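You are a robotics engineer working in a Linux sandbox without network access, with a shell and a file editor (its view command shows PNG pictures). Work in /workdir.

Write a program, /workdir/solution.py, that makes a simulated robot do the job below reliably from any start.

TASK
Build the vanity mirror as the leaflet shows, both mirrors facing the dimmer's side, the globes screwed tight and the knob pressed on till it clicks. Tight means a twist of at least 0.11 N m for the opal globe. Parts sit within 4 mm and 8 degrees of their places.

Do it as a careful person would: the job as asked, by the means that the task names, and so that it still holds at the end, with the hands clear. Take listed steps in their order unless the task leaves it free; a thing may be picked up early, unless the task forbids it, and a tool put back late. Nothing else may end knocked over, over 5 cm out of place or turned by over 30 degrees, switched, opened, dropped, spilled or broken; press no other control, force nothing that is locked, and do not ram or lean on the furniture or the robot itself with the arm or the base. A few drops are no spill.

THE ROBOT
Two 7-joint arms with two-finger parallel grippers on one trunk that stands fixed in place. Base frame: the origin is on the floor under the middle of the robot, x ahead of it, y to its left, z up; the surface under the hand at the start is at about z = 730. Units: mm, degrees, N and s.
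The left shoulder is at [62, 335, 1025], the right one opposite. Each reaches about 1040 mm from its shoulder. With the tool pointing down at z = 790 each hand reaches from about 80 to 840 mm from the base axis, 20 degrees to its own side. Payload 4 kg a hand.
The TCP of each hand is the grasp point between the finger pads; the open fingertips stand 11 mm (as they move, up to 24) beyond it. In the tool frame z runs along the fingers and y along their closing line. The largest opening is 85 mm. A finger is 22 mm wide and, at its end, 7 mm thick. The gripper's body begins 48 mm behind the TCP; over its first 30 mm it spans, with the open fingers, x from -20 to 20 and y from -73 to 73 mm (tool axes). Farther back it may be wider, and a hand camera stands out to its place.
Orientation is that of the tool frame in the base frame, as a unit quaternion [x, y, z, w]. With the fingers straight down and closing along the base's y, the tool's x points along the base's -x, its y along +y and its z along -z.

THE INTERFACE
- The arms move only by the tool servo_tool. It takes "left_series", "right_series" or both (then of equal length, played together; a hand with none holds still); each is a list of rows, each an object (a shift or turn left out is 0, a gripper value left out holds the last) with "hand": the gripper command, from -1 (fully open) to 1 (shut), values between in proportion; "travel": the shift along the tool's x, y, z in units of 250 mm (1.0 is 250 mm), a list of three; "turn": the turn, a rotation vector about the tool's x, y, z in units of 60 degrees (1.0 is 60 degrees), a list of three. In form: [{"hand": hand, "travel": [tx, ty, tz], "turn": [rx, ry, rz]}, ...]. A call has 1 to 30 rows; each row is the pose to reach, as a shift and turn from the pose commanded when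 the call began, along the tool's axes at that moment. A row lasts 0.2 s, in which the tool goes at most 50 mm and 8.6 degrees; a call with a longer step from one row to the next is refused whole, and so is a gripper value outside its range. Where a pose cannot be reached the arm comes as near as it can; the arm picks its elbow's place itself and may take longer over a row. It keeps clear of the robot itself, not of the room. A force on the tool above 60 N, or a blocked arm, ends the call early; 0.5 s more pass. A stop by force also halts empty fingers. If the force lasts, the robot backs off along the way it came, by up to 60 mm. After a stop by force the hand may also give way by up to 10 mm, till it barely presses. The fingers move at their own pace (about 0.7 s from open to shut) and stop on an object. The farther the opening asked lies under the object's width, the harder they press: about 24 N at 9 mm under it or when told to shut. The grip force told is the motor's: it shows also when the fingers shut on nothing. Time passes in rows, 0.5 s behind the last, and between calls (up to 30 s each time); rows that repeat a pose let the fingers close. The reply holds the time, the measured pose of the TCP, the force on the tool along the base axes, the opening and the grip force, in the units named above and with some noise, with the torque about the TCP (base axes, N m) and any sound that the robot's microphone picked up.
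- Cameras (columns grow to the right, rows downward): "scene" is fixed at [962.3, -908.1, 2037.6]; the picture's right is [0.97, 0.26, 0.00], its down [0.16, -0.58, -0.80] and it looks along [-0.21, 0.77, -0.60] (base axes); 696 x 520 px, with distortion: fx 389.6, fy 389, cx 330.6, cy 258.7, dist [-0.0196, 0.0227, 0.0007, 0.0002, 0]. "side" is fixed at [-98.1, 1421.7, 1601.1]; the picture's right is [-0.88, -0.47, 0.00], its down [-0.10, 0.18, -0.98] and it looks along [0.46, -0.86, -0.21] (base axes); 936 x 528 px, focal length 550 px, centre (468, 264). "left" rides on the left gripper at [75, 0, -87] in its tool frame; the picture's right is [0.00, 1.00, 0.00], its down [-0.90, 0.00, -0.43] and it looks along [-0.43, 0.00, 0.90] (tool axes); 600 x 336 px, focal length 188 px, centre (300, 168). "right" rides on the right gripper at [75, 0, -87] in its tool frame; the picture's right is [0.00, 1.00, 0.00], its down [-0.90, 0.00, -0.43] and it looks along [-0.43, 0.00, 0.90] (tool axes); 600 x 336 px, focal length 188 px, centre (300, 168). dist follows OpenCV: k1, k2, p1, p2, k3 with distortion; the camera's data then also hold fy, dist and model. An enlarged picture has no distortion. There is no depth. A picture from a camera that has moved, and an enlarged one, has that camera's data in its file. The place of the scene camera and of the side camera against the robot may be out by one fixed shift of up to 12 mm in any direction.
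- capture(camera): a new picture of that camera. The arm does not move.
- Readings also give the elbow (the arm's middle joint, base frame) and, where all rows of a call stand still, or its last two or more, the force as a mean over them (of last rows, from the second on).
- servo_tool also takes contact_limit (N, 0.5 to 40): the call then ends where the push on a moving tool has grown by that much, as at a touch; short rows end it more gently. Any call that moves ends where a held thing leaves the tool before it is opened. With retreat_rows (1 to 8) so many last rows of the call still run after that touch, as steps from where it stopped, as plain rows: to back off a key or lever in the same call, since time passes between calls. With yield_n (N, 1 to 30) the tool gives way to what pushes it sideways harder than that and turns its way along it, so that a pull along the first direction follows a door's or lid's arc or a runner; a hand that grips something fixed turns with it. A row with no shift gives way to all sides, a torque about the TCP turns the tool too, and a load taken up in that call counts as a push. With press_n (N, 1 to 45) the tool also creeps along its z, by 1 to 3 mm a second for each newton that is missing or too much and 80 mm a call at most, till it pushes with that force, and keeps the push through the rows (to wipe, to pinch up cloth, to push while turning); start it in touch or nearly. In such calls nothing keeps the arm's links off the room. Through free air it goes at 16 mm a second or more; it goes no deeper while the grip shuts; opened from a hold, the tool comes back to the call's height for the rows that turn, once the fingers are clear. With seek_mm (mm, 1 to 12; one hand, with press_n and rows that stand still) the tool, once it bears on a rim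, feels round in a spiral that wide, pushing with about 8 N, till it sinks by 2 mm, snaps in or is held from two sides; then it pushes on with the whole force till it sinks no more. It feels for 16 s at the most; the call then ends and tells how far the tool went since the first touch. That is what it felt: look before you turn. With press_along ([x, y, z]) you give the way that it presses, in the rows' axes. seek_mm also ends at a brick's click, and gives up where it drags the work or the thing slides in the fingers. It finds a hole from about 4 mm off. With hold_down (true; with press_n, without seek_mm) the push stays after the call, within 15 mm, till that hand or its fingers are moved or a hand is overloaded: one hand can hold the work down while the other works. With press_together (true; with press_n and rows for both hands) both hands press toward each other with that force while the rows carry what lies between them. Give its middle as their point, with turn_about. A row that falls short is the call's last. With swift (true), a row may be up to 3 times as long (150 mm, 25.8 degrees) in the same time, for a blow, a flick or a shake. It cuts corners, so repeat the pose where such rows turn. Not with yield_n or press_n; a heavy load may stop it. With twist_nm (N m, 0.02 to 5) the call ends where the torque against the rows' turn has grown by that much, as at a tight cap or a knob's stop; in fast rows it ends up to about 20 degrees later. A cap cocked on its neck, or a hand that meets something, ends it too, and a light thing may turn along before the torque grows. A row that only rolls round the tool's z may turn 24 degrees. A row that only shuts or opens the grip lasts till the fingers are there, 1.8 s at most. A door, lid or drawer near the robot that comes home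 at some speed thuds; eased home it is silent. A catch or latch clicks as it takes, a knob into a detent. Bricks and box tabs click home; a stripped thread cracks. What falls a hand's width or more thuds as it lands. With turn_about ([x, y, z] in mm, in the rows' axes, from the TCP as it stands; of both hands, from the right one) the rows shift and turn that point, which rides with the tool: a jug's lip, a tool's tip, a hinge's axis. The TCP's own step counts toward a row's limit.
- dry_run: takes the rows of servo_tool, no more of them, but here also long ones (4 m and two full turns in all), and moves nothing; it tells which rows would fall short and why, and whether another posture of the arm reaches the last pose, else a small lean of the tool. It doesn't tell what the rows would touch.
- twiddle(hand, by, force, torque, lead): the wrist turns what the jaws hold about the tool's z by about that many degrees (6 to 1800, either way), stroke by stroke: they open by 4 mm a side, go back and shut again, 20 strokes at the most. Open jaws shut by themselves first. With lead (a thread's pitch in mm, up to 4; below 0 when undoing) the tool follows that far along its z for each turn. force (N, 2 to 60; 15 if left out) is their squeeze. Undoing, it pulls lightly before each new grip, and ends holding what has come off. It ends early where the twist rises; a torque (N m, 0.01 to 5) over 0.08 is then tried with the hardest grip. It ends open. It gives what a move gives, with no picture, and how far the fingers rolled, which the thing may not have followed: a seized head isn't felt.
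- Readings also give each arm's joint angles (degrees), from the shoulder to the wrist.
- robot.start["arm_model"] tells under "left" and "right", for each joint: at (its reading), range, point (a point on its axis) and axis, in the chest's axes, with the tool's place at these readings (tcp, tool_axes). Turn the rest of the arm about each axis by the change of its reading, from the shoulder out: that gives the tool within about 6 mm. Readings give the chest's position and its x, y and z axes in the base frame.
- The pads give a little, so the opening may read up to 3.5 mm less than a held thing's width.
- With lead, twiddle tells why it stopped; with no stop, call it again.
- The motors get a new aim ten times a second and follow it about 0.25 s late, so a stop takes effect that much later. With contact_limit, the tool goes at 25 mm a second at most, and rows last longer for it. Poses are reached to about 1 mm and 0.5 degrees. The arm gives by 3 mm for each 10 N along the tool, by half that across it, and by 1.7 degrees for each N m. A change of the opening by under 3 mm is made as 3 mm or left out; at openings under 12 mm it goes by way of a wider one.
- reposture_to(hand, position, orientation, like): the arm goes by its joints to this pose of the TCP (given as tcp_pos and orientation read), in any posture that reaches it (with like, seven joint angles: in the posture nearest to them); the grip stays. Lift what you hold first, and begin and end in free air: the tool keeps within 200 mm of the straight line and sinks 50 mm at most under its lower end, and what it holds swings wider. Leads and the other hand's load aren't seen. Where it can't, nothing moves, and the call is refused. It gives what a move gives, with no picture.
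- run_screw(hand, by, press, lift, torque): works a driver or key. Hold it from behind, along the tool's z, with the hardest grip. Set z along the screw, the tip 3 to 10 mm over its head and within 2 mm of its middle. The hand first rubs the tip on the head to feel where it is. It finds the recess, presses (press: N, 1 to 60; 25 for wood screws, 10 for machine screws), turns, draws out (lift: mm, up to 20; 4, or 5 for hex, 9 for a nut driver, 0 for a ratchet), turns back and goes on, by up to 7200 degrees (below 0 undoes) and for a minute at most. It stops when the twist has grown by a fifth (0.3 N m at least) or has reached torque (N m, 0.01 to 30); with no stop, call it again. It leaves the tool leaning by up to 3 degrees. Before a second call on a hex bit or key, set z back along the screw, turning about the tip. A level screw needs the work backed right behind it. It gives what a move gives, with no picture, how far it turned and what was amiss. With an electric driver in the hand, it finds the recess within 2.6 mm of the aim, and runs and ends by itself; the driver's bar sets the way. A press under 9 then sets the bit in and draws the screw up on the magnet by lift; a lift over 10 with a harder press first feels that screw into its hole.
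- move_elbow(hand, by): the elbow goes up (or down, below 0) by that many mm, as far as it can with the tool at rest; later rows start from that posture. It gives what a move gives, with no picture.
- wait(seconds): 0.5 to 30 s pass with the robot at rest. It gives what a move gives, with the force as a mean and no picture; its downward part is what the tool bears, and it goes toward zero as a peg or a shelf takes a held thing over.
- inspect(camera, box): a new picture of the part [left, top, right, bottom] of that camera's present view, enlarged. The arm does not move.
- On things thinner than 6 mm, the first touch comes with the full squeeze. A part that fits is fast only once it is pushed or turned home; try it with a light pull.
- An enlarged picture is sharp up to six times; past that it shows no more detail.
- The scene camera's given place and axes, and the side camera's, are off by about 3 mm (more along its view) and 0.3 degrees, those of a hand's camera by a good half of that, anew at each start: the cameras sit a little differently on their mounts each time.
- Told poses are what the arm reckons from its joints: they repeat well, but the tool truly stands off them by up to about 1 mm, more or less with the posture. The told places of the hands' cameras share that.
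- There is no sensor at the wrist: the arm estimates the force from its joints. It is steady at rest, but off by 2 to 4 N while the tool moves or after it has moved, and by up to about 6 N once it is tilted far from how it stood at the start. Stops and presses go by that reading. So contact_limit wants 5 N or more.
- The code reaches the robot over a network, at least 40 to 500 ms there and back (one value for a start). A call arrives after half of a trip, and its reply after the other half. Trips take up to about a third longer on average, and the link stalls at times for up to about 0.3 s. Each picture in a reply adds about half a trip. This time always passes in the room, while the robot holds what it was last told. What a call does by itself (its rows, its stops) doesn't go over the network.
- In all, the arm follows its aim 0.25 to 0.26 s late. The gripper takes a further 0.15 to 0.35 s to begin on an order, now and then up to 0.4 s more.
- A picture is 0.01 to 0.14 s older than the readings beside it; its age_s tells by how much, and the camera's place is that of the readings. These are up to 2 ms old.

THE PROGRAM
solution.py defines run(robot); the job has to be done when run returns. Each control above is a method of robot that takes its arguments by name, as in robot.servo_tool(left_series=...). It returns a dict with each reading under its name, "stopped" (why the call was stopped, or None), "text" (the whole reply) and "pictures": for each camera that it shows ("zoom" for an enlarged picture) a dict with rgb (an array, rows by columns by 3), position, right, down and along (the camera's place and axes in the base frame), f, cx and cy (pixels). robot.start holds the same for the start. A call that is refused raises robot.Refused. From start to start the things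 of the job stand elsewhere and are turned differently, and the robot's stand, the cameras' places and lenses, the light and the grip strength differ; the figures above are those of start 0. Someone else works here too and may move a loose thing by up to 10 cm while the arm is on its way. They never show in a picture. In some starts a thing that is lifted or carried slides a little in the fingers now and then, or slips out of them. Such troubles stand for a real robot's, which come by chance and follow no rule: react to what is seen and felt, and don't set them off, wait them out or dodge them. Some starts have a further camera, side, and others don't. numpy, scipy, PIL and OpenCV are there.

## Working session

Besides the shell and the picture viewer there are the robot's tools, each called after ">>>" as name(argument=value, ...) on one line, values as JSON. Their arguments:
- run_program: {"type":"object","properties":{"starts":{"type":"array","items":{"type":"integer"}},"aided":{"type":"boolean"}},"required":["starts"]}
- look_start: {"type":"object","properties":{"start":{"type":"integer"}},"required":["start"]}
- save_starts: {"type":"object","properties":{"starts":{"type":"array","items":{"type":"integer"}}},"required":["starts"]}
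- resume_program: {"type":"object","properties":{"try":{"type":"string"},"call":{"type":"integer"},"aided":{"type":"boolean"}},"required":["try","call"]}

Start 0 reads:
time_s: 0.0
left_tcp_pos: [450.6, 90.7, 1060.1]
left_orientation: [0.0, 1.0, 0.0, 0.0]
left_contact_force: [0.0, 0.0, 0.0]
left_wrist_torque: [0.0, 0.0, 0.0]
left_gripper_width: 85.3
left_grasp_force: 0.0
left_joint angles: [16.9, 22.2, -22.0, 77.9, 8.2, 81.5, 141.4]
left_elbow: [212.0, 290.1, 1415.1]
right_tcp_pos: [463.7, -283.6, 1068.0]
right_orientation: [0.0, 1.0, 0.001, 0.001]
right_contact_force: [0.0, 0.0, 0.0]
right_wrist_torque: [0.0, 0.0, 0.0]
right_gripper_width: 85.3
right_grasp_force: 0.0
right_joint angles: [-41.0, 33.2, -80.9, 85.5, 32.7, 88.7, 141.0]
right_elbow: [221.9, -486.1, 1380.1]
chest position: [-0.0, 0.2, 1024.7]
chest axes: [[1.0, -0.0004, 0.0], [0.0004, 1.0, 0.0], [0.0, 0.0, 1.0]]
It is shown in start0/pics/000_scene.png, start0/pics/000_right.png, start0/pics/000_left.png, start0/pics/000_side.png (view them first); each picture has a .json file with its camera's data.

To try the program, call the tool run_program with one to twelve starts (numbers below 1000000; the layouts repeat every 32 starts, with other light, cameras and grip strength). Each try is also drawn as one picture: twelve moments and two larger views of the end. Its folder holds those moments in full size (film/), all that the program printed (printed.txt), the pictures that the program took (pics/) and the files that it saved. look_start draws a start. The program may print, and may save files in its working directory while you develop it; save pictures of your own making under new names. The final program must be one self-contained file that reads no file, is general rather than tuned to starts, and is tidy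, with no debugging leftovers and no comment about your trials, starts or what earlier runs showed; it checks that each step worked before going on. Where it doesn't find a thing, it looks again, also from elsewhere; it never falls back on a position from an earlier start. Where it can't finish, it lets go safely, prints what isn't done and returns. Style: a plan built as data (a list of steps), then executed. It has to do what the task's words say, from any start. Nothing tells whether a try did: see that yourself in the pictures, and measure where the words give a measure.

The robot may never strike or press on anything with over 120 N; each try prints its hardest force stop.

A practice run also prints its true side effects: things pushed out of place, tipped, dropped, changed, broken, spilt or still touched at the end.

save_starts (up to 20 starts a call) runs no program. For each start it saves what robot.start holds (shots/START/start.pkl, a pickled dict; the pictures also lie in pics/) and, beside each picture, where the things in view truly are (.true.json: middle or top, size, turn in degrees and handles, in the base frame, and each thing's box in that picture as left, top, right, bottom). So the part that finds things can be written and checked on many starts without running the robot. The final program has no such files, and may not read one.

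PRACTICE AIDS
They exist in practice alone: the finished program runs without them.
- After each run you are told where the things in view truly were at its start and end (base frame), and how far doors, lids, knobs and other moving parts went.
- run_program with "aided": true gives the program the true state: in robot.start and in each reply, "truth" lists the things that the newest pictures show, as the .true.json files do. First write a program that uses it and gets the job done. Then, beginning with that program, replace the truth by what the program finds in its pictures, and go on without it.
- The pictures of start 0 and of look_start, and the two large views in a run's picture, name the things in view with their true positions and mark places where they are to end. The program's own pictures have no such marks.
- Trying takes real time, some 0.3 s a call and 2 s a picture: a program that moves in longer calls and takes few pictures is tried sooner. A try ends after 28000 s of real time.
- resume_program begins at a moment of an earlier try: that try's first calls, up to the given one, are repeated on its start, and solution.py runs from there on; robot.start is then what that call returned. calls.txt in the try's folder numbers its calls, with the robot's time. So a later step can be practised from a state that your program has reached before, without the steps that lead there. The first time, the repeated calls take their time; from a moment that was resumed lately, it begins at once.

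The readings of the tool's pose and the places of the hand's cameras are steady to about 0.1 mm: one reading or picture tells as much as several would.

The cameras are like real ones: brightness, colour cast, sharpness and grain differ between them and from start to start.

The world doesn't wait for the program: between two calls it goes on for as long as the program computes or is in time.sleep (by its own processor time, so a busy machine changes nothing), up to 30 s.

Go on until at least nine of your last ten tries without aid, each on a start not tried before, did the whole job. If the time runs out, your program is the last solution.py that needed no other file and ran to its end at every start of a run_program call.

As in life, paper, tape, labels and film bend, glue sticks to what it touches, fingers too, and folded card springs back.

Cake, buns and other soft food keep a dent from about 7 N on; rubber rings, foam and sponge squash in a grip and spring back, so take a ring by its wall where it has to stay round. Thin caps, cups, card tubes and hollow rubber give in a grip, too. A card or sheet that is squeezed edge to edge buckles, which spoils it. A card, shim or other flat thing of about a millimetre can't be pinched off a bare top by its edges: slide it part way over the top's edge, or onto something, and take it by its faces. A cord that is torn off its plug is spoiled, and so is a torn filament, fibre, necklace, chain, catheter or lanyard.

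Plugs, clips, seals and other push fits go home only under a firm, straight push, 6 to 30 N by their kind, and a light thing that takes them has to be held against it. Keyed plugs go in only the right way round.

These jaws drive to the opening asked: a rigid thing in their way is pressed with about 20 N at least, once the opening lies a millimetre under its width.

```bash
cd /workdir; ls -laR . | head -60; nproc; free -g; python3 -c "import cv2, numpy, scipy; print(cv2.__version__, numpy.__version__, scipy.__version__)"
```

```text
.:
total 16
drwxr-xr-x  4 agent agent 4096 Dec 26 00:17 .
drwxr-xr-x 22 root  root  4096 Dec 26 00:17 ..
drwxr-xr-x  2 agent agent 4096 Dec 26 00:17 pics
drwxr-xr-x  3 agent agent 4096 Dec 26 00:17 start0

./pics:
total 8
drwxr-xr-x 2 agent agent 4096 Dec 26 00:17 .
drwxr-xr-x 4 agent agent 4096 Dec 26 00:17 ..

./start0:
total 12
drwxr-xr-x 3 agent agent 4096 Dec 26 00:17 .
drwxr-xr-x 4 agent agent 4096 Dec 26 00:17 ..
drwxr-xr-x 2 agent agent 4096 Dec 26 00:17 pics

./start0/pics:
total 1964
drwxr-xr-x 2 agent agent   4096 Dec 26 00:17 .
drwxr-xr-x 3 agent agent   4096 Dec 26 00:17 ..
-rw-r--r-- 1 agent agent    192 Jan  1  1970 000_left.json
-rw-r--r-- 1 agent agent 360855 Jan  1  1970 000_left.png
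-rw-r--r-- 1 agent agent    194 Jan  1  1970 000_right.json
-rw-r--r-- 1 agent agent 318792 Jan  1  1970 000_right.png
-rw-r--r-- 1 agent agent    274 Jan  1  1970 000_scene.json
-rw-r--r-- 1 agent agent 503491 Jan  1  1970 000_scene.png
-rw-r--r-- 1 agent agent    196 Jan  1  1970 000_side.json
-rw-r--r-- 1 agent agent 798228 Jan  1  1970 000_side.png
2
               total        used        free      shared  buff/cache   available
Mem:               3           0           3           0           0           3
Swap:              0           0           0
4.12.0 2.3.5 1.16.1
```

View /workdir/start0/pics/000_scene.png

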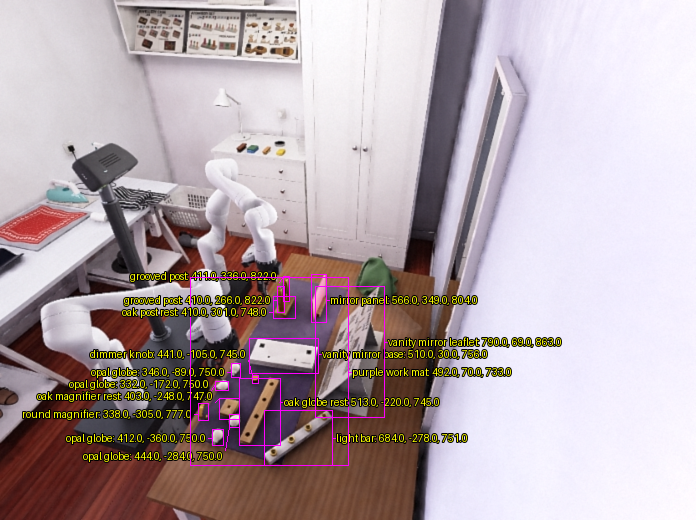

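View /workdir/start0/pics/000_right.png

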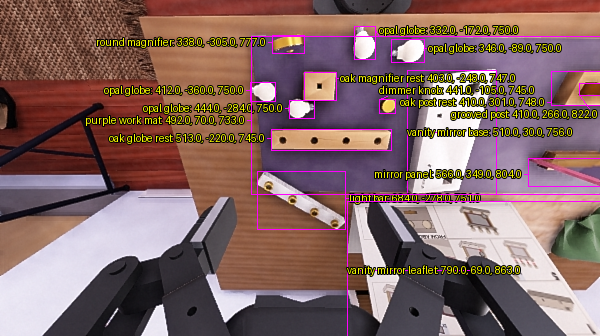

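View /workdir/start0/pics/000_left.png

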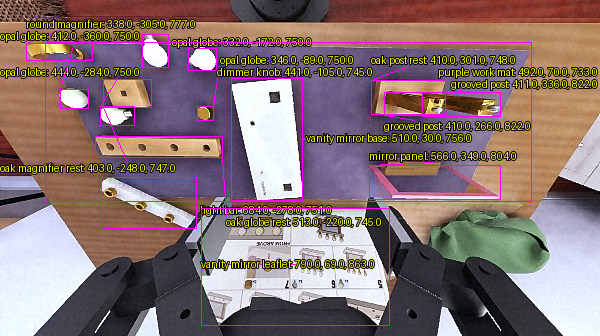

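View /workdir/start0/pics/000_side.png

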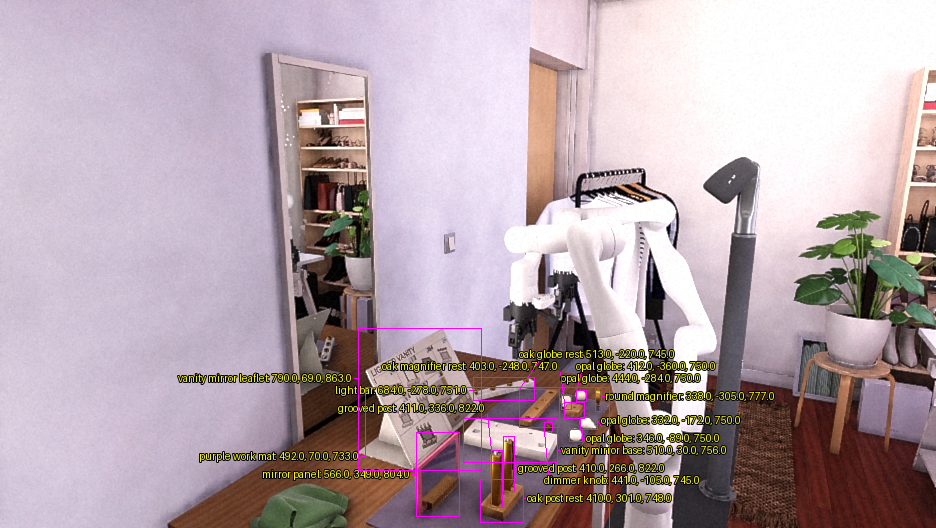

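>>> save_starts(starts=[0,1,2,3,4,5,6,7,8,9,10,11,12,13,14,15])

```text
shots/0: start.pkl, pics/000_scene.true.json, pics/000_right.true.json, pics/000_left.true.json, pics/000_side.true.json
shots/1: start.pkl, pics/000_scene.true.json, pics/000_right.true.json, pics/000_left.true.json, pics/000_side.true.json
shots/2: start.pkl, pics/000_scene.true.json, pics/000_right.true.json, pics/000_left.true.json, pics/000_side.true.json
shots/3: start.pkl, pics/000_scene.true.json, pics/000_right.true.json, pics/000_left.true.json, pics/000_side.true.json
shots/4: start.pkl, pics/000_scene.true.json, pics/000_right.true.json, pics/000_left.true.json, pics/000_side.true.json
shots/5: start.pkl, pics/000_scene.true.json, pics/000_right.true.json, pics/000_left.true.json, pics/000_side.true.json
shots/6: start.pkl, pics/000_scene.true.json, pics/000_right.true.json, pics/000_left.true.json, pics/000_side.true.json
shots/7: start.pkl, pics/000_scene.true.json, pics/000_right.true.json, pics/000_left.true.json, pics/000_side.true.json
shots/8: start.pkl, pics/000_scene.true.json, pics/000_right.true.json, pics/000_left.true.json, pics/000_side.true.json
shots/9: start.pkl, pics/000_scene.true.json, pics/000_right.true.json, pics/000_left.true.json, pics/000_side.true.json
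shots/10: start.pkl, pics/000_scene.true.json, pics/000_right.true.json, pics/000_left.true.json, pics/000_side.true.json
shots/11: start.pkl, pics/000_scene.true.json, pics/000_right.true.json, pics/000_left.true.json, pics/000_side.true.json
shots/12: start.pkl, pics/000_scene.true.json, pics/000_right.true.json, pics/000_left.true.json, pics/000_side.true.json
shots/13: start.pkl, pics/000_scene.true.json, pics/000_right.true.json, pics/000_left.true.json, pics/000_side.true.json
shots/14: start.pkl, pics/000_scene.true.json, pics/000_right.true.json, pics/000_left.true.json, pics/000_side.true.json
shots/15: start.pkl, pics/000_scene.true.json, pics/000_right.true.json, pics/000_left.true.json, pics/000_side.true.json
```

```bash
cd /workdir; for f in start0/pics/*.json; do echo $f; cat $f; echo; done; ls shots shots/0 shots/0/pics; cat shots/0/pics/*scene.true.json
```

```text
start0/pics/000_left.json
{"position": [375.3, 90.7, 1147.0], "right": [-0.0025, 1.0, -0.0001], "down": [0.9026, 0.0023, 0.4305], "along": [0.4305, 0.001, -0.9026], "f": 188.0, "cx": 300.0, "cy": 168.0, "age_s": 0.027}
start0/pics/000_right.json
{"position": [389.9, -283.3, 1155.5], "right": [-0.0015, 1.0, 0.0018], "down": [0.9023, 0.0005, 0.4312], "along": [0.4312, 0.0024, -0.9023], "f": 188.0, "cx": 300.0, "cy": 168.0, "age_s": 0.033}
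start0/pics/000_scene.json
{"position": [962.3, -908.1, 2037.6], "right": [0.9661, 0.2581, 0.0], "down": [0.1557, -0.5829, -0.7975], "along": [-0.2059, 0.7705, -0.6033], "f": 389.6, "cx": 330.6, "cy": 258.7, "fy": 389.0, "dist": [-0.0196, 0.0227, 0.0007, 0.0002, 0], "model": "radial", "age_s": 0.058}
start0/pics/000_side.json
{"position": [-98.1, 1421.7, 1601.1], "right": [-0.8806, -0.4739, 0.0], "down": [-0.099, 0.184, -0.9779], "along": [0.4635, -0.8611, -0.2089], "f": 550.5, "cx": 468.0, "cy": 264.0, "age_s": 0.107}
shots:
0
1
10
11
12
13
14
15
2
3
4
5
6
7
8
9

shots/0:
pics
start.pkl

shots/0/pics:
000_left.json
000_left.png
000_left.true.json
000_right.json
000_right.png
000_right.true.json
000_scene.json
000_scene.png
000_scene.true.json
000_side.json
000_side.png
000_side.true.json
{"time_s": 0.0, "things": [{"name": "vanity mirror base", "centre": [510.0, 30.0, 756.0], "size": [260.0, 110.0, 41.0], "yaw": 5.0, "tilt": 0, "foot_top_z": [736.0, 777.0], "box": [249, 338, 318, 373]}, {"name": "grooved post", "centre": [411.0, 336.0, 822.0], "size": [20.0, 20.0, 162.0], "yaw": -91.0, "tilt": 0, "foot_top_z": [741.0, 903.0], "box": [283, 276, 289, 301]}, {"name": "grooved post", "centre": [410.0, 266.0, 822.0], "size": [20.0, 20.0, 162.0], "yaw": 179.0, "tilt": 0, "foot_top_z": [741.0, 903.0], "box": [277, 286, 284, 312]}, {"name": "mirror panel", "centre": [566.0, 349.0, 804.0], "size": [190.0, 6.0, 127.0], "yaw": -91.0, "tilt": 0, "foot_top_z": [741.0, 868.0], "box": [311, 274, 326, 322]}, {"name": "light bar", "centre": [684.0, -278.0, 751.0], "size": [260.0, 34.0, 32.0], "yaw": 54.0, "tilt": 3, "foot_top_z": [730.0, 771.0], "box": [264, 410, 332, 465]}, {"name": "round magnifier", "centre": [338.0, -305.0, 777.0], "size": [52.0, 16.0, 82.0], "yaw": 100.0, "tilt": 0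, "foot_top_z": [736.0, 818.0], "box": [198, 403, 208, 420]}, {"name": "opal globe", "centre": [444.0, -284.0, 750.0], "size": [36.0, 36.0, 52.0], "yaw": -165.0, "tilt": 71, "foot_top_z": [719.0, 782.0], "box": [229, 414, 239, 427]}, {"name": "opal globe", "centre": [346.0, -89.0, 750.0], "size": [36.0, 36.0, 52.0], "yaw": -143.0, "tilt": 71, "foot_top_z": [719.0, 782.0], "box": [231, 363, 240, 377]}, {"name": "opal globe", "centre": [332.0, -172.0, 750.0], "size": [36.0, 36.0, 52.0], "yaw": 169.0, "tilt": 70, "foot_top_z": [721.0, 779.0], "box": [215, 381, 228, 390]}, {"name": "opal globe", "centre": [412.0, -360.0, 750.0], "size": [36.0, 36.0, 52.0], "yaw": -67.0, "tilt": 70, "foot_top_z": [721.0, 779.0], "box": [212, 429, 223, 445]}, {"name": "dimmer knob", "centre": [441.0, -105.0, 745.0], "size": [26.0, 26.0, 18.0], "yaw": 76.0, "tilt": 0, "foot_top_z": [736.0, 754.0], "box": [252, 375, 258, 383]}, {"name": "oak magnifier rest", "centre": [403.0, -248.0, 747.0], "size": [60.0, 50.0, 22.0], "yaw": -91.0, "tilt": 0, "foot_top_z": [736.0, 758.0], "box": [219, 398, 239, 419]}, {"name": "purple work mat", "centre": [492.0, 70.0, 733.0], "size": [900.0, 340.0, 6.0], "yaw": -91.0, "tilt": 0, "foot_top_z": [730.0, 736.0], "box": [190, 277, 348, 465]}, {"name": "oak globe rest", "centre": [513.0, -220.0, 745.0], "size": [260.0, 40.0, 18.0], "yaw": -91.0, "tilt": 0, "foot_top_z": [736.0, 754.0], "box": [239, 378, 280, 445]}, {"name": "oak post rest", "centre": [410.0, 301.0, 748.0], "size": [120.0, 60.0, 25.0], "yaw": -91.0, "tilt": 0, "foot_top_z": [736.0, 761.0], "box": [273, 296, 295, 318]}, {"name": "vanity mirror leaflet", "centre": [790.0, 69.0, 863.0], "size": [420.0, 193.0, 265.0], "yaw": -89.0, "tilt": 0, "foot_top_z": [730.0, 995.0], "box": [315, 286, 384, 417]}]}
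```

```bash
cd /workdir; python3 - <<'E'
import pickle, json
s=pickle.load(open('shots/0/start.pkl','rb'))
def show(d,ind=0):
    for k,v in d.items():
        if isinstance(v,dict):
            print(' '*ind+str(k)); show(v,ind+2)
        elif hasattr(v,'shape'): print(' '*ind+str(k),v.shape,v.dtype)
        else: print(' '*ind+str(k),repr(v)[:1500])
show(s)
for i in range(16):
    t=json.load(open(f'shots/{i}/pics/000_scene.true.json'))
    s=pickle.load(open(f'shots/{i}/start.pkl','rb'))
    print('---',i, s['left_tcp_pos'], s['right_tcp_pos'], list(s['pictures']), s.get('chest position'))
    for th in t['things']:
        print('   ',th['name'],th['centre'],th['size'],th['yaw'],th['tilt'])
E
```

```text
stopped None
text 'time_s: 0.0\nleft_tcp_pos: [450.6, 90.7, 1060.1]\nleft_orientation: [0.0, 1.0, 0.0, 0.0]\nleft_contact_force: [0.0, 0.0, 0.0]\nleft_wrist_torque: [0.0, 0.0, 0.0]\nleft_gripper_width: 85.3\nleft_grasp_force: 0.0\nleft_joint angles: [16.9, 22.2, -22.0, 77.9, 8.2, 81.5, 141.4]\nleft_elbow: [212.0, 290.1, 1415.1]\nright_tcp_pos: [463.7, -283.6, 1068.0]\nright_orientation: [0.0, 1.0, 0.001, 0.001]\nright_contact_force: [0.0, 0.0, 0.0]\nright_wrist_torque: [0.0, 0.0, 0.0]\nright_gripper_width: 85.3\nright_grasp_force: 0.0\nright_joint angles: [-41.0, 33.2, -80.9, 85.5, 32.7, 88.7, 141.0]\nright_elbow: [221.9, -486.1, 1380.1]\nchest position: [-0.0, 0.2, 1024.7]\nchest axes: [[1.0, -0.0004, 0.0], [0.0004, 1.0, 0.0], [0.0, 0.0, 1.0]]'
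time_s 0.0
left_tcp_pos [450.6, 90.7, 1060.1]
left_orientation [0.0, 1.0, 0.0, 0.0]
left_contact_force [0.0, 0.0, 0.0]
left_wrist_torque [0.0, 0.0, 0.0]
left_gripper_width 85.3
left_grasp_force 0.0
left_joint angles [16.9, 22.2, -22.0, 77.9, 8.2, 81.5, 141.4]
left_elbow [212.0, 290.1, 1415.1]
right_tcp_pos [463.7, -283.6, 1068.0]
right_orientation [0.0, 1.0, 0.001, 0.001]
right_contact_force [0.0, 0.0, 0.0]
right_wrist_torque [0.0, 0.0, 0.0]
right_gripper_width 85.3
right_grasp_force 0.0
right_joint angles [-41.0, 33.2, -80.9, 85.5, 32.7, 88.7, 141.0]
right_elbow [221.9, -486.1, 1380.1]
chest position [-0.0, 0.2, 1024.7]
chest axes [[1.0, -0.0004, 0.0], [0.0004, 1.0, 0.0], [0.0, 0.0, 1.0]]
pictures
  scene
    position (3,) float64
    right (3,) float64
    down (3,) float64
    along (3,) float64
    f 389.6
    cx 330.6
    cy 258.7
    fy 389.0
    dist (5,) float64
    model 'radial'
    age_s 0.058
    rgb (520, 696, 3) uint8
  right
    position (3,) float64
    right (3,) float64
    down (3,) float64
    along (3,) float64
    f 188.0
    cx 300.0
    cy 168.0
    age_s 0.033
    rgb (336, 600, 3) uint8
  left
    position (3,) float64
    right (3,) float64
    down (3,) float64
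    along (3,) float64
    f 188.0
    cx 300.0
    cy 168.0
    age_s 0.027
    rgb (336, 600, 3) uint8
  side
    position (3,) float64
    right (3,) float64
    down (3,) float64
    along (3,) float64
    f 550.5
    cx 468.0
    cy 264.0
    age_s 0.107
    rgb (528, 936, 3) uint8
arm_model
  left
    at [16.86, 22.18, -21.97, 77.88, 8.18, 81.46, 141.4]
    range [[-175.0, 175.0], [-126.0, 126.0], [-175.0, 175.0], [2.0, 145.0], [-175.0, 175.0], [-117.0, 117.0], [-175.0, 175.0]]
    point [[60.0, 330.0, -128.4], [61.6, 335.1, 0.0], [139.4, 318.2, 194.8], [211.6, 290.1, 390.5], [369.0, 156.6, 360.6], [450.8, 91.2, 344.9], [450.7, 90.9, 177.4]]
    axis [[0.0, 0.0, -1.0], [0.29, 0.957, 0.0], [0.3614, -0.1095, 0.926], [0.6005, 0.787, -0.1413], [0.7732, -0.6166, -0.148], [0.6234, 0.7819, -0.0006], [0.0, -0.0008, -1.0]]
    slides [False, False, False, False, False, False, False]
    tcp [450.7, 90.8, 35.4]
    tool_axes [[-1.0, -0.0006, 0.0], [-0.0006, 1.0, -0.0008], [0.0, -0.0008, -1.0]]
  right
    at [-41.02, 33.17, -80.95, 85.51, 32.69, 88.74, 141.03]
    range [[-175.0, 175.0], [-126.0, 126.0], [-175.0, 175.0], [2.0, 145.0], [-175.0, 175.0], [-117.0, 117.0], [-175.0, 175.0]]
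    point [[60.0, -330.0, -128.4], [56.5, -334.1, 0.0], [139.1, -414.4, 176.1], [222.6, -485.7, 355.7], [381.4, -350.5, 354.9], [463.7, -283.8, 352.7], [463.7, -283.5, 185.2]]
    axis [[0.0, 0.0, 1.0], [0.6564, 0.7545, 0.0], [-0.4128, 0.3591, -0.8371], [-0.5204, 0.6613, 0.5403], [-0.7776, -0.6285, 0.0203], [-0.6286, 0.7777, 0.0004], [-0.001, -0.0013, 1.0]]
    slides [False, False, False, False, False, False, False]
    tcp [463.8, -283.3, 43.2]
    tool_axes [[-1.0, 0.0004, -0.001], [0.0004, 1.0, 0.0013], [0.001, 0.0013, -1.0]]
--- 0 [450.6, 90.7, 1060.1] [463.7, -283.6, 1068.0] ['scene', 'right', 'left', 'side'] [-0.0, 0.2, 1024.7]
    vanity mirror base [510.0, 30.0, 756.0] [260.0, 110.0, 41.0] 5.0 0
    grooved post [411.0, 336.0, 822.0] [20.0, 20.0, 162.0] -91.0 0
    grooved post [410.0, 266.0, 822.0] [20.0, 20.0, 162.0] 179.0 0
    mirror panel [566.0, 349.0, 804.0] [190.0, 6.0, 127.0] -91.0 0
    light bar [684.0, -278.0, 751.0] [260.0, 34.0, 32.0] 54.0 3
    round magnifier [338.0, -305.0, 777.0] [52.0, 16.0, 82.0] 100.0 0
    opal globe [444.0, -284.0, 750.0] [36.0, 36.0, 52.0] -165.0 71
    opal globe [346.0, -89.0, 750.0] [36.0, 36.0, 52.0] -143.0 71
    opal globe [332.0, -172.0, 750.0] [36.0, 36.0, 52.0] 169.0 70
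    opal globe [412.0, -360.0, 750.0] [36.0, 36.0, 52.0] -67.0 70
    dimmer knob [441.0, -105.0, 745.0] [26.0, 26.0, 18.0] 76.0 0
    oak magnifier rest [403.0, -248.0, 747.0] [60.0, 50.0, 22.0] -91.0 0
    purple work mat [492.0, 70.0, 733.0] [900.0, 340.0, 6.0] -91.0 0
    oak globe rest [513.0, -220.0, 745.0] [260.0, 40.0, 18.0] -91.0 0
    oak post rest [410.0, 301.0, 748.0] [120.0, 60.0, 25.0] -91.0 0
    vanity mirror leaflet [790.0, 69.0, 863.0] [420.0, 193.0, 265.0] -89.0 0
--- 1 [500.3, 211.0, 989.9] [494.0, -226.3, 1022.7] ['scene', 'right', 'left', 'side'] [0.1, 0.0, 1024.6]
    vanity mirror base [582.0, 162.0, 756.0] [260.0, 110.0, 41.0] -69.0 0
    grooved post [457.0, 408.0, 822.0] [20.0, 20.0, 162.0] -89.0 0
    grooved post [458.0, 338.0, 822.0] [20.0, 20.0, 162.0] -179.0 0
    mirror panel [612.0, 425.0, 804.0] [190.0, 6.0, 127.0] -89.0 0
    light bar [670.0, -144.0, 752.0] [260.0, 34.0, 32.0] -89.0 0
    round magnifier [520.0, -303.0, 777.0] [52.0, 16.0, 82.0] 7.0 0
    opal globe [410.0, -57.0, 750.0] [36.0, 36.0, 52.0] -115.0 71
    opal globe [475.0, -61.0, 750.0] [36.0, 36.0, 52.0] 36.0 71
    opal globe [576.0, -251.0, 769.0] [36.0, 36.0, 52.0] -60.0 0
    opal globe [764.0, -127.0, 744.0] [36.0, 36.0, 52.0] 147.0 71
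    dimmer knob [421.0, 8.0, 745.0] [26.0, 26.0, 18.0] 14.0 0
    purple work mat [546.0, 144.0, 733.0] [900.0, 340.0, 6.0] -89.0 0
    oak magnifier rest [466.0, -177.0, 747.0] [60.0, 50.0, 22.0] -89.0 0
    oak post rest [458.0, 373.0, 748.0] [120.0, 60.0, 25.0] -89.0 0
    oak globe rest [575.0, -146.0, 745.0] [260.0, 40.0, 18.0] -89.0 0
    oak mirror rest [612.0, 425.0, 747.0] [120.0, 40.0, 22.0] -89.0 0
--- 2 [514.1, 177.3, 999.8] [517.8, -353.8, 992.4] ['scene', 'right', 'left', 'side'] [0.0, 0.2, 1024.9]
    vanity mirror base [442.0, 85.0, 756.0] [260.0, 110.0, 41.0] -14.0 0
    grooved post [342.0, 344.0, 822.0] [20.0, 20.0, 162.0] -89.0 0
    grooved post [342.0, 274.0, 822.0] [20.0, 20.0, 162.0] -179.0 0
    mirror panel [497.0, 361.0, 804.0] [190.0, 6.0, 127.0] -89.0 0
    light bar [438.0, -385.0, 750.0] [260.0, 34.0, 32.0] 6.0 8
    round magnifier [395.0, -211.0, 777.0] [52.0, 16.0, 82.0] -55.0 0
    opal globe [367.0, -48.0, 750.0] [36.0, 36.0, 52.0] -60.0 71
    opal globe [486.0, -56.0, 750.0] [36.0, 36.0, 52.0] -140.0 71
    opal globe [526.0, -167.0, 750.0] [36.0, 36.0, 52.0] 34.0 71
    opal globe [627.0, -301.0, 744.0] [36.0, 36.0, 52.0] 43.0 71
    dimmer knob [589.0, -215.0, 745.0] [26.0, 26.0, 18.0] -33.0 0
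    oak globe rest [458.0, -209.0, 745.0] [260.0, 40.0, 18.0] -89.0 0
    purple work mat [430.0, 80.0, 733.0] [900.0, 340.0, 6.0] -89.0 0
    vanity mirror leaflet [743.0, 70.0, 863.0] [420.0, 193.0, 265.0] -90.0 0
    oak mirror rest [497.0, 361.0, 747.0] [120.0, 40.0, 22.0] -89.0 0
    oak magnifier rest [348.0, -240.0, 747.0] [60.0, 50.0, 22.0] -89.0 0
--- 3 [530.2, 119.1, 1028.8] [454.3, -298.2, 1055.4] ['scene', 'right', 'left', 'side'] [0.1, 0.2, 1024.8]
    vanity mirror base [575.0, 36.0, 756.0] [260.0, 110.0, 41.0] 164.0 0
    grooved post [514.0, 328.0, 822.0] [20.0, 20.0, 162.0] -90.0 0
    grooved post [514.0, 258.0, 822.0] [20.0, 20.0, 162.0] 180.0 0
    mirror panel [669.0, 343.0, 804.0] [190.0, 6.0, 127.0] -90.0 0
    light bar [697.0, -353.0, 752.0] [260.0, 34.0, 32.0] -80.0 0
    round magnifier [497.0, -139.0, 777.0] [52.0, 16.0, 82.0] 33.0 0
    opal globe [441.0, -284.0, 750.0] [36.0, 36.0, 52.0] 136.0 70
    opal globe [571.0, -185.0, 750.0] [36.0, 36.0, 52.0] -132.0 71
    opal globe [749.0, -145.0, 750.0] [36.0, 36.0, 52.0] -53.0 71
    opal globe [683.0, -105.0, 750.0] [36.0, 36.0, 52.0] 138.0 71
    dimmer knob [421.0, -126.0, 743.0] [26.0, 26.0, 18.0] -114.0 19
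    purple work mat [599.0, 63.0, 733.0] [900.0, 340.0, 6.0] -90.0 0
    oak magnifier rest [514.0, -257.0, 747.0] [60.0, 50.0, 22.0] -90.0 0
    oak post rest [514.0, 293.0, 748.0] [120.0, 60.0, 25.0] -90.0 0
    oak globe rest [624.0, -227.0, 745.0] [260.0, 40.0, 18.0] -90.0 0
    oak mirror rest [669.0, 343.0, 747.0] [120.0, 40.0, 22.0] -90.0 0
--- 4 [375.3, -26.2, 986.2] [450.8, -547.4, 991.9] ['scene', 'right', 'left', 'side'] [0.0, -0.1, 1025.0]
    vanity mirror base [343.0, -33.0, 756.0] [260.0, 110.0, 41.0] -120.0 0
    grooved post [313.0, 234.0, 822.0] [20.0, 20.0, 162.0] -92.0 0
    grooved post [310.0, 164.0, 822.0] [20.0, 20.0, 162.0] 178.0 0
    mirror panel [468.0, 243.0, 804.0] [190.0, 6.0, 127.0] -92.0 0
    light bar [518.0, -218.0, 752.0] [260.0, 34.0, 32.0] 87.0 0
    round magnifier [290.0, -466.0, 777.0] [52.0, 16.0, 82.0] -166.0 0
    opal globe [276.0, -279.0, 750.0] [36.0, 36.0, 52.0] 161.0 71
    opal globe [344.0, -223.0, 750.0] [36.0, 36.0, 52.0] -113.0 71
    opal globe [483.0, -420.0, 750.0] [36.0, 36.0, 52.0] -177.0 71
    opal globe [608.0, -283.0, 744.0] [36.0, 36.0, 52.0] -45.0 71
    dimmer knob [224.0, -199.0, 745.0] [26.0, 26.0, 18.0] 60.0 0
    purple work mat [388.0, -34.0, 733.0] [900.0, 340.0, 6.0] -92.0 0
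    oak post rest [311.0, 199.0, 748.0] [120.0, 60.0, 25.0] -92.0 0
    oak globe rest [403.0, -325.0, 745.0] [260.0, 40.0, 18.0] -92.0 0
    oak magnifier rest [292.0, -351.0, 747.0] [60.0, 50.0, 22.0] -92.0 0
    vanity mirror leaflet [690.0, -20.0, 863.0] [420.0, 193.0, 265.0] -90.0 0
--- 5 [493.5, 225.9, 1005.9] [504.9, -200.8, 1001.1] ['scene', 'right', 'left', 'side'] [-0.1, -0.1, 1024.7]
    vanity mirror base [621.0, 181.0, 756.0] [260.0, 110.0, 41.0] -21.0 0
    grooved post [510.0, 395.0, 822.0] [20.0, 20.0, 162.0] -90.0 0
    grooved post [510.0, 325.0, 822.0] [20.0, 20.0, 162.0] 180.0 0
    mirror panel [665.0, 410.0, 804.0] [190.0, 6.0, 127.0] -90.0 0
    light bar [757.0, -210.0, 752.0] [260.0, 34.0, 32.0] -57.0 0
    round magnifier [414.0, 0.0, 771.0] [52.0, 16.0, 82.0] -22.0 0
    opal globe [724.0, 20.0, 750.0] [36.0, 36.0, 52.0] -110.0 71
    opal globe [481.0, 39.0, 750.0] [36.0, 36.0, 52.0] 80.0 71
    opal globe [440.0, -47.0, 750.0] [36.0, 36.0, 52.0] 102.0 71
    opal globe [527.0, -122.0, 750.0] [36.0, 36.0, 52.0] -87.0 71
    dimmer knob [719.0, -47.0, 745.0] [26.0, 26.0, 18.0] 36.0 0
    oak magnifier rest [510.0, -190.0, 747.0] [60.0, 50.0, 22.0] -90.0 0
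    oak globe rest [620.0, -160.0, 745.0] [260.0, 40.0, 18.0] -90.0 0
    oak post rest [510.0, 360.0, 748.0] [120.0, 60.0, 25.0] -90.0 0
    purple work mat [595.0, 130.0, 733.0] [900.0, 340.0, 6.0] -90.0 0
    oak mirror rest [665.0, 410.0, 747.0] [120.0, 40.0, 22.0] -90.0 0
--- 6 [480.6, 253.3, 1064.6] [500.3, -213.2, 1026.9] ['scene', 'right', 'left', 'side'] [-0.1, -0.1, 1024.8]
    vanity mirror base [625.0, 193.0, 756.0] [260.0, 110.0, 41.0] 24.0 0
    grooved post [498.0, 402.0, 822.0] [20.0, 20.0, 162.0] -89.0 0
    grooved post [499.0, 332.0, 822.0] [20.0, 20.0, 162.0] -179.0 0
    mirror panel [653.0, 419.0, 804.0] [190.0, 6.0, 127.0] -89.0 0
    light bar [718.0, -106.0, 752.0] [260.0, 34.0, 32.0] 94.0 0
    round magnifier [544.0, -155.0, 777.0] [52.0, 16.0, 82.0] -53.0 0
    opal globe [662.0, -50.0, 750.0] [36.0, 36.0, 52.0] 31.0 71
    opal globe [616.0, -116.0, 769.0] [36.0, 36.0, 52.0] -89.0 0
    opal globe [618.0, -311.0, 750.0] [36.0, 36.0, 52.0] -140.0 69
    opal globe [488.0, -273.0, 750.0] [36.0, 36.0, 52.0] 13.0 71
    dimmer knob [461.0, 14.0, 745.0] [26.0, 26.0, 18.0] -172.0 0
    oak magnifier rest [507.0, -183.0, 747.0] [60.0, 50.0, 22.0] -89.0 0
    oak globe rest [616.0, -151.0, 745.0] [260.0, 40.0, 18.0] -89.0 0
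    oak post rest [498.0, 367.0, 748.0] [120.0, 60.0, 25.0] -89.0 0
    purple work mat [587.0, 138.0, 733.0] [900.0, 340.0, 6.0] -89.0 0
    oak mirror rest [653.0, 419.0, 747.0] [120.0, 40.0, 22.0] -89.0 0
--- 7 [453.9, 73.3, 1076.6] [461.1, -424.9, 1054.5] ['scene', 'right', 'left', 'side'] [0.2, -0.1, 1024.9]
    vanity mirror base [424.0, -24.0, 756.0] [260.0, 110.0, 41.0] -17.0 0
    grooved post [370.0, 283.0, 822.0] [20.0, 20.0, 162.0] -90.0 0
    grooved post [370.0, 213.0, 822.0] [20.0, 20.0, 162.0] -180.0 0
    mirror panel [525.0, 298.0, 804.0] [190.0, 6.0, 127.0] -90.0 0
    light bar [651.0, -330.0, 751.0] [260.0, 34.0, 32.0] -180.0 2
    round magnifier [411.0, -281.0, 777.0] [52.0, 16.0, 82.0] -146.0 0
    opal globe [401.0, -421.0, 750.0] [36.0, 36.0, 52.0] -36.0 71
    opal globe [662.0, -267.0, 744.0] [36.0, 36.0, 52.0] -47.0 71
    opal globe [306.0, -154.0, 750.0] [36.0, 36.0, 52.0] 86.0 71
    opal globe [246.0, -305.0, 744.0] [36.0, 36.0, 52.0] 166.0 70
    dimmer knob [276.0, -228.0, 742.0] [26.0, 26.0, 18.0] 102.0 17
    oak magnifier rest [371.0, -302.0, 747.0] [60.0, 50.0, 22.0] -90.0 0
    oak globe rest [481.0, -272.0, 745.0] [260.0, 40.0, 18.0] -90.0 0
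    purple work mat [456.0, 18.0, 733.0] [900.0, 340.0, 6.0] -90.0 0
    oak post rest [370.0, 248.0, 748.0] [120.0, 60.0, 25.0] -90.0 0
    vanity mirror leaflet [740.0, 43.0, 863.0] [420.0, 193.0, 265.0] -90.0 0
--- 8 [499.2, 214.6, 1057.8] [500.1, -213.3, 991.7] ['scene', 'right', 'left', 'side'] [-0.3, 0.2, 1025.0]
    vanity mirror base [428.0, 103.0, 756.0] [260.0, 110.0, 41.0] -174.0 0
    grooved post [358.0, 355.0, 822.0] [20.0, 20.0, 162.0] -89.0 0
    grooved post [359.0, 285.0, 822.0] [20.0, 20.0, 162.0] -179.0 0
    mirror panel [513.0, 372.0, 804.0] [190.0, 6.0, 127.0] -89.0 0
    light bar [571.0, -197.0, 752.0] [260.0, 34.0, 32.0] -89.0 0
    round magnifier [676.0, -220.0, 737.0] [52.0, 16.0, 82.0] -72.0 92
    opal globe [360.0, -87.0, 750.0] [36.0, 36.0, 52.0] -152.0 71
    opal globe [354.0, -18.0, 750.0] [36.0, 36.0, 52.0] 54.0 71
    opal globe [587.0, -27.0, 750.0] [36.0, 36.0, 52.0] 4.0 71
    opal globe [432.0, -325.0, 750.0] [36.0, 36.0, 52.0] 95.0 71
    dimmer knob [424.0, -135.0, 745.0] [26.0, 26.0, 18.0] -69.0 0
    oak globe rest [476.0, -198.0, 745.0] [260.0, 40.0, 18.0] -89.0 0
    oak magnifier rest [367.0, -230.0, 747.0] [60.0, 50.0, 22.0] -89.0 0
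    oak mirror rest [513.0, 372.0, 747.0] [120.0, 40.0, 22.0] -89.0 0
    purple work mat [447.0, 91.0, 733.0] [900.0, 340.0, 6.0] -89.0 0
    oak post rest [358.0, 320.0, 748.0] [120.0, 60.0, 25.0] -89.0 0
--- 9 [534.4, 98.2, 1017.3] [448.7, -308.3, 1087.9] ['scene', 'right', 'left', 'side'] [0.1, 0.1, 1024.8]
    vanity mirror base [558.0, 56.0, 756.0] [260.0, 110.0, 41.0] -91.0 0
    grooved post [453.0, 324.0, 822.0] [20.0, 20.0, 162.0] -91.0 0
    grooved post [452.0, 254.0, 822.0] [20.0, 20.0, 162.0] 179.0 0
    mirror panel [609.0, 336.0, 804.0] [190.0, 6.0, 127.0] -91.0 0
    light bar [705.0, -270.0, 752.0] [260.0, 34.0, 32.0] 41.0 3
    round magnifier [366.0, -47.0, 777.0] [52.0, 16.0, 82.0] -17.0 0
    opal globe [649.0, -77.0, 750.0] [36.0, 36.0, 52.0] -132.0 71
    opal globe [518.0, -188.0, 750.0] [36.0, 36.0, 52.0] -58.0 71
    opal globe [467.0, -362.0, 750.0] [36.0, 36.0, 52.0] 17.0 71
    opal globe [646.0, -129.0, 750.0] [36.0, 36.0, 52.0] 47.0 71
    dimmer knob [363.0, -108.0, 745.0] [26.0, 26.0, 18.0] -166.0 0
    purple work mat [533.0, 57.0, 733.0] [900.0, 340.0, 6.0] -91.0 0
    oak post rest [453.0, 289.0, 748.0] [120.0, 60.0, 25.0] -91.0 0
    oak magnifier rest [442.0, -261.0, 747.0] [60.0, 50.0, 22.0] -91.0 0
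    vanity mirror leaflet [844.0, 74.0, 863.0] [420.0, 193.0, 265.0] -92.0 0
    oak globe rest [553.0, -233.0, 745.0] [260.0, 40.0, 18.0] -91.0 0
--- 10 [442.2, 127.6, 1042.8] [438.9, -320.6, 1043.8] ['scene', 'right', 'left', 'side'] [-0.1, 0.1, 1024.7]
    vanity mirror base [466.0, 36.0, 756.0] [260.0, 110.0, 41.0] 95.0 0
    grooved post [349.0, 293.0, 822.0] [20.0, 20.0, 162.0] -91.0 0
    grooved post [348.0, 223.0, 822.0] [20.0, 20.0, 162.0] 179.0 0
    mirror panel [505.0, 306.0, 804.0] [190.0, 6.0, 127.0] -91.0 0
    light bar [543.0, -309.0, 752.0] [260.0, 34.0, 32.0] -93.0 0
    round magnifier [626.0, -325.0, 771.0] [52.0, 16.0, 82.0] 122.0 0
    opal globe [406.0, -163.0, 750.0] [36.0, 36.0, 52.0] -75.0 71
    opal globe [286.0, -217.0, 750.0] [36.0, 36.0, 52.0] 44.0 71
    opal globe [619.0, -254.0, 746.0] [36.0, 36.0, 52.0] -125.0 80
    opal globe [348.0, -402.0, 750.0] [36.0, 36.0, 52.0] 74.0 71
    dimmer knob [301.0, -77.0, 745.0] [26.0, 26.0, 18.0] 96.0 0
    oak globe rest [451.0, -263.0, 745.0] [260.0, 40.0, 18.0] -91.0 0
    oak magnifier rest [341.0, -292.0, 747.0] [60.0, 50.0, 22.0] -91.0 0
    purple work mat [431.0, 27.0, 733.0] [900.0, 340.0, 6.0] -91.0 0
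    oak post rest [349.0, 258.0, 748.0] [120.0, 60.0, 25.0] -91.0 0
    oak mirror rest [505.0, 306.0, 747.0] [120.0, 40.0, 22.0] -91.0 0
--- 11 [434.4, 151.4, 1077.5] [539.1, -320.6, 989.7] ['scene', 'right', 'left', 'side'] [-0.2, -0.1, 1024.8]
    vanity mirror base [471.0, 85.0, 756.0] [260.0, 110.0, 41.0] 82.0 0
    grooved post [463.0, 334.0, 822.0] [20.0, 20.0, 162.0] -91.0 0
    grooved post [462.0, 264.0, 822.0] [20.0, 20.0, 162.0] 179.0 0
    mirror panel [619.0, 345.0, 804.0] [190.0, 6.0, 127.0] -91.0 0
    light bar [655.0, -226.0, 752.0] [260.0, 34.0, 32.0] -91.0 0
    round magnifier [371.0, -217.0, 777.0] [52.0, 16.0, 82.0] -116.0 0
    opal globe [725.0, -255.0, 744.0] [36.0, 36.0, 52.0] -164.0 71
    opal globe [385.0, -301.0, 750.0] [36.0, 36.0, 52.0] 48.0 71
    opal globe [689.0, -46.0, 750.0] [36.0, 36.0, 52.0] 6.0 71
    opal globe [512.0, -246.0, 750.0] [36.0, 36.0, 52.0] 98.0 71
    dimmer knob [369.0, -133.0, 745.0] [26.0, 26.0, 18.0] 31.0 0
    oak globe rest [560.0, -223.0, 745.0] [260.0, 40.0, 18.0] -91.0 0
    oak magnifier rest [449.0, -251.0, 747.0] [60.0, 50.0, 22.0] -91.0 0
    oak post rest [463.0, 299.0, 748.0] [120.0, 60.0, 25.0] -91.0 0
    purple work mat [542.0, 67.0, 733.0] [900.0, 340.0, 6.0] -91.0 0
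    oak mirror rest [619.0, 345.0, 747.0] [120.0, 40.0, 22.0] -91.0 0
--- 12 [448.3, 102.4, 1031.0] [474.3, -265.4, 1031.9] ['scene', 'right', 'left', 'side'] [-0.1, -0.1, 1024.6]
    vanity mirror base [296.0, 47.0, 756.0] [260.0, 110.0, 41.0] -92.0 0
    grooved post [352.0, 355.0, 822.0] [20.0, 20.0, 162.0] -90.0 0
    grooved post [351.0, 285.0, 822.0] [20.0, 20.0, 162.0] 180.0 0
    mirror panel [507.0, 369.0, 804.0] [190.0, 6.0, 127.0] -90.0 0
    light bar [562.0, -282.0, 752.0] [260.0, 34.0, 32.0] 94.0 0
    round magnifier [529.0, -46.0, 777.0] [52.0, 16.0, 82.0] 7.0 0
    opal globe [336.0, -139.0, 750.0] [36.0, 36.0, 52.0] 167.0 71
    opal globe [541.0, -427.0, 744.0] [36.0, 36.0, 52.0] 98.0 71
    opal globe [466.0, -26.0, 750.0] [36.0, 36.0, 52.0] 64.0 71
    opal globe [670.0, -204.0, 744.0] [36.0, 36.0, 52.0] 4.0 71
    dimmer knob [303.0, -319.0, 745.0] [26.0, 26.0, 18.0] -153.0 0
    oak globe rest [459.0, -201.0, 745.0] [260.0, 40.0, 18.0] -90.0 0
    purple work mat [435.0, 89.0, 733.0] [900.0, 340.0, 6.0] -90.0 0
    oak magnifier rest [349.0, -230.0, 747.0] [60.0, 50.0, 22.0] -90.0 0
    vanity mirror leaflet [733.0, 99.0, 863.0] [420.0, 193.0, 265.0] -91.0 0
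    oak post rest [351.0, 320.0, 748.0] [120.0, 60.0, 25.0] -90.0 0
--- 13 [492.3, 229.9, 1045.0] [441.0, -129.8, 1092.9] ['scene', 'right', 'left', 'side'] [0.0, -0.0, 1024.9]
    vanity mirror base [474.0, 150.0, 756.0] [260.0, 110.0, 41.0] 15.0 0
    grooved post [366.0, 448.0, 822.0] [20.0, 20.0, 162.0] -91.0 0
    grooved post [365.0, 378.0, 822.0] [20.0, 20.0, 162.0] 179.0 0
    mirror panel [521.0, 461.0, 804.0] [190.0, 6.0, 127.0] -91.0 0
    light bar [621.0, -201.0, 752.0] [260.0, 34.0, 32.0] 30.0 3
    round magnifier [312.0, -82.0, 777.0] [52.0, 16.0, 82.0] -121.0 0
    opal globe [412.0, -233.0, 750.0] [36.0, 36.0, 52.0] -17.0 71
    opal globe [287.0, 95.0, 750.0] [36.0, 36.0, 52.0] 145.0 71
    opal globe [372.0, -86.0, 750.0] [36.0, 36.0, 52.0] 27.0 71
    opal globe [300.0, -172.0, 750.0] [36.0, 36.0, 52.0] 51.0 71
    dimmer knob [325.0, 27.0, 745.0] [26.0, 26.0, 18.0] -18.0 0
    purple work mat [447.0, 182.0, 733.0] [900.0, 340.0, 6.0] -91.0 0
    vanity mirror leaflet [736.0, 180.0, 863.0] [420.0, 193.0, 265.0] -90.0 0
    oak globe rest [469.0, -108.0, 745.0] [260.0, 40.0, 18.0] -91.0 0
    oak magnifier rest [358.0, -137.0, 747.0] [60.0, 50.0, 22.0] -91.0 0
    oak post rest [365.0, 413.0, 748.0] [120.0, 60.0, 25.0] -91.0 0
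--- 14 [531.8, 111.0, 1019.4] [452.9, -300.9, 1072.7] ['scene', 'right', 'left', 'side'] [-0.1, -0.1, 1024.8]
    vanity mirror base [472.0, 120.0, 756.0] [260.0, 110.0, 41.0] 173.0 0
    grooved post [405.0, 332.0, 822.0] [20.0, 20.0, 162.0] -90.0 0
    grooved post [405.0, 262.0, 822.0] [20.0, 20.0, 162.0] 180.0 0
    mirror panel [561.0, 346.0, 804.0] [190.0, 6.0, 127.0] -90.0 0
    light bar [608.0, -332.0, 752.0] [260.0, 34.0, 32.0] 98.0 0
    round magnifier [450.0, -228.0, 777.0] [52.0, 16.0, 82.0] 143.0 0
    opal globe [394.0, -333.0, 750.0] [36.0, 36.0, 52.0] -118.0 71
    opal globe [497.0, -45.0, 750.0] [36.0, 36.0, 52.0] -63.0 71
    opal globe [375.0, -89.0, 750.0] [36.0, 36.0, 52.0] -171.0 71
    opal globe [419.0, -427.0, 744.0] [36.0, 36.0, 52.0] -146.0 71
    dimmer knob [359.0, -160.0, 745.0] [26.0, 26.0, 18.0] -148.0 0
    purple work mat [489.0, 66.0, 733.0] [900.0, 340.0, 6.0] -90.0 0
    vanity mirror leaflet [792.0, 53.0, 863.0] [420.0, 193.0, 265.0] -92.0 0
    oak magnifier rest [401.0, -253.0, 747.0] [60.0, 50.0, 22.0] -90.0 0
    oak globe rest [511.0, -224.0, 745.0] [260.0, 40.0, 18.0] -90.0 0
    oak post rest [405.0, 297.0, 748.0] [120.0, 60.0, 25.0] -90.0 0
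--- 15 [522.9, 148.3, 997.8] [476.8, -260.8, 1054.7] ['scene', 'right', 'left', 'side'] [-0.3, -0.1, 1024.8]
    vanity mirror base [501.0, 48.0, 756.0] [260.0, 110.0, 41.0] -16.0 0
    grooved post [445.0, 367.0, 822.0] [20.0, 20.0, 162.0] -89.0 0
    grooved post [447.0, 297.0, 822.0] [20.0, 20.0, 162.0] -179.0 0
    mirror panel [600.0, 386.0, 804.0] [190.0, 6.0, 127.0] -89.0 0
    light bar [663.0, -183.0, 752.0] [260.0, 34.0, 32.0] -89.0 0
    round magnifier [404.0, -73.0, 777.0] [52.0, 16.0, 82.0] 14.0 0
    opal globe [769.0, -143.0, 744.0] [36.0, 36.0, 52.0] -95.0 71
    opal globe [609.0, -264.0, 756.0] [36.0, 36.0, 52.0] 41.0 110
    opal globe [516.0, -338.0, 750.0] [36.0, 36.0, 52.0] -122.0 70
    opal globe [346.0, -141.0, 744.0] [36.0, 36.0, 52.0] -76.0 71
    dimmer knob [452.0, -138.0, 745.0] [26.0, 26.0, 18.0] 151.0 0
    purple work mat [536.0, 104.0, 733.0] [900.0, 340.0, 6.0] -89.0 0
    oak magnifier rest [458.0, -218.0, 747.0] [60.0, 50.0, 22.0] -89.0 0
    oak post rest [446.0, 332.0, 748.0] [120.0, 60.0, 25.0] -89.0 0
    oak globe rest [568.0, -185.0, 745.0] [260.0, 40.0, 18.0] -89.0 0
    oak mirror rest [600.0, 386.0, 747.0] [120.0, 40.0, 22.0] -89.0 0
```

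```bash
mkdir -p /workdir/dev; cd /workdir; cat > dev/exlib.py <<'E'
import numpy as np, pickle, time
from scipy.spatial.transform import Rotation as Rot
from PIL import Image
A=np.array
def unit(v): v=np.asarray(v,float); return v/np.linalg.norm(v)
def down(yaw=0.,pitch=0.):
    return Rot.from_euler('z',yaw,degrees=True).as_matrix()@Rot.from_euler('y',-pitch,degrees=True).as_matrix()@np.diag([-1.,1,-1])
class Bot:
    def __init__(s,r):
        s.r=r; s.last=r.start; s.grip={'left':-1,'right':-1}; s.n=0
    def pose(s,h):
        return A(s.last[h+'_tcp_pos'],float),Rot.from_quat(s.last[h+'_orientation']).as_matrix()
    def call(s,name,**k):
        rep=getattr(s.r,name)(**k)
        if 'left_tcp_pos' in rep: s.last=rep
        return rep
    def move(s,h,p=None,R=None,grip=None,step=45,ang=8,**k):
        while True:
            p0,R0=s.pose(h)
            p1=p0 if p is None else A(p,float); R1=R0 if R is None else R
            d=R0.T@(p1-p0); w=Rot.from_matrix(R0.T@R1).as_rotvec(degrees=True)
            n=max(1,int(np.ceil(max(np.linalg.norm(d)/step,np.linalg.norm(w)/ang))))
            if grip is not None: s.grip[h]=grip
            rows=[dict(hand=s.grip[h],travel=list(d*i/n/250),turn=list(w*i/n/60)) for i in range(1,min(n,30)+1)]
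            rep=s.call('servo_tool',**{h+'_series':rows},**k)
            if n<=30 or rep['stopped']: return rep
    def shot(s,cam,box=None,name=None):
        rep=s.r.capture(camera=cam) if box is None else s.r.inspect(camera=cam,box=box)
        pic=rep['pictures']['zoom' if box is not None else cam]
        if name:
            Image.fromarray(pic['rgb']).save(name+'.png'); pickle.dump((pic,rep.get('truth')),open(name+'.pkl','wb'))
        return pic
def look_pose(target,dist,yaw,pitch):
    R=down(yaw,pitch); along=R@unit([-0.43,0,0.9]); cam=A(target,float)-along*dist
    return cam-R@A([75,0,-87.]),R
E
cat > dev/ex1.py <<'E'
def run(robot):
    b=Bot(robot)
    p,R=look_pose([770,69,870],300,0,25)
    rep=b.move('left',p,R); print(rep['text']); print(list(rep['pictures']))
    b.shot('left',name='leaf0')
    pic=b.shot('left',[150,0,450,168],'leaf1'); print(pic['rgb'].shape,pic['f'])
    b.shot('left',[150,100,450,268],'leaf2')
    pic=b.shot('left',[170,60,300,160],'leaf3');print(pic['rgb'].shape,pic['f'])
    b.shot('left',[300,60,430,160],'leaf4')
    b.shot('left',[170,150,300,250],'leaf5')
    b.shot('left',[300,150,430,250],'leaf6')
    pic=b.shot('scene',[180,260,390,470],'sc');print(pic['rgb'].shape,pic['f'])
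    pic=b.shot('side',[350,320,620,528],'si');print(pic['rgb'].shape,pic['f'])
E
cat dev/exlib.py dev/ex1.py > solution.py
```

```text
(no output)
```

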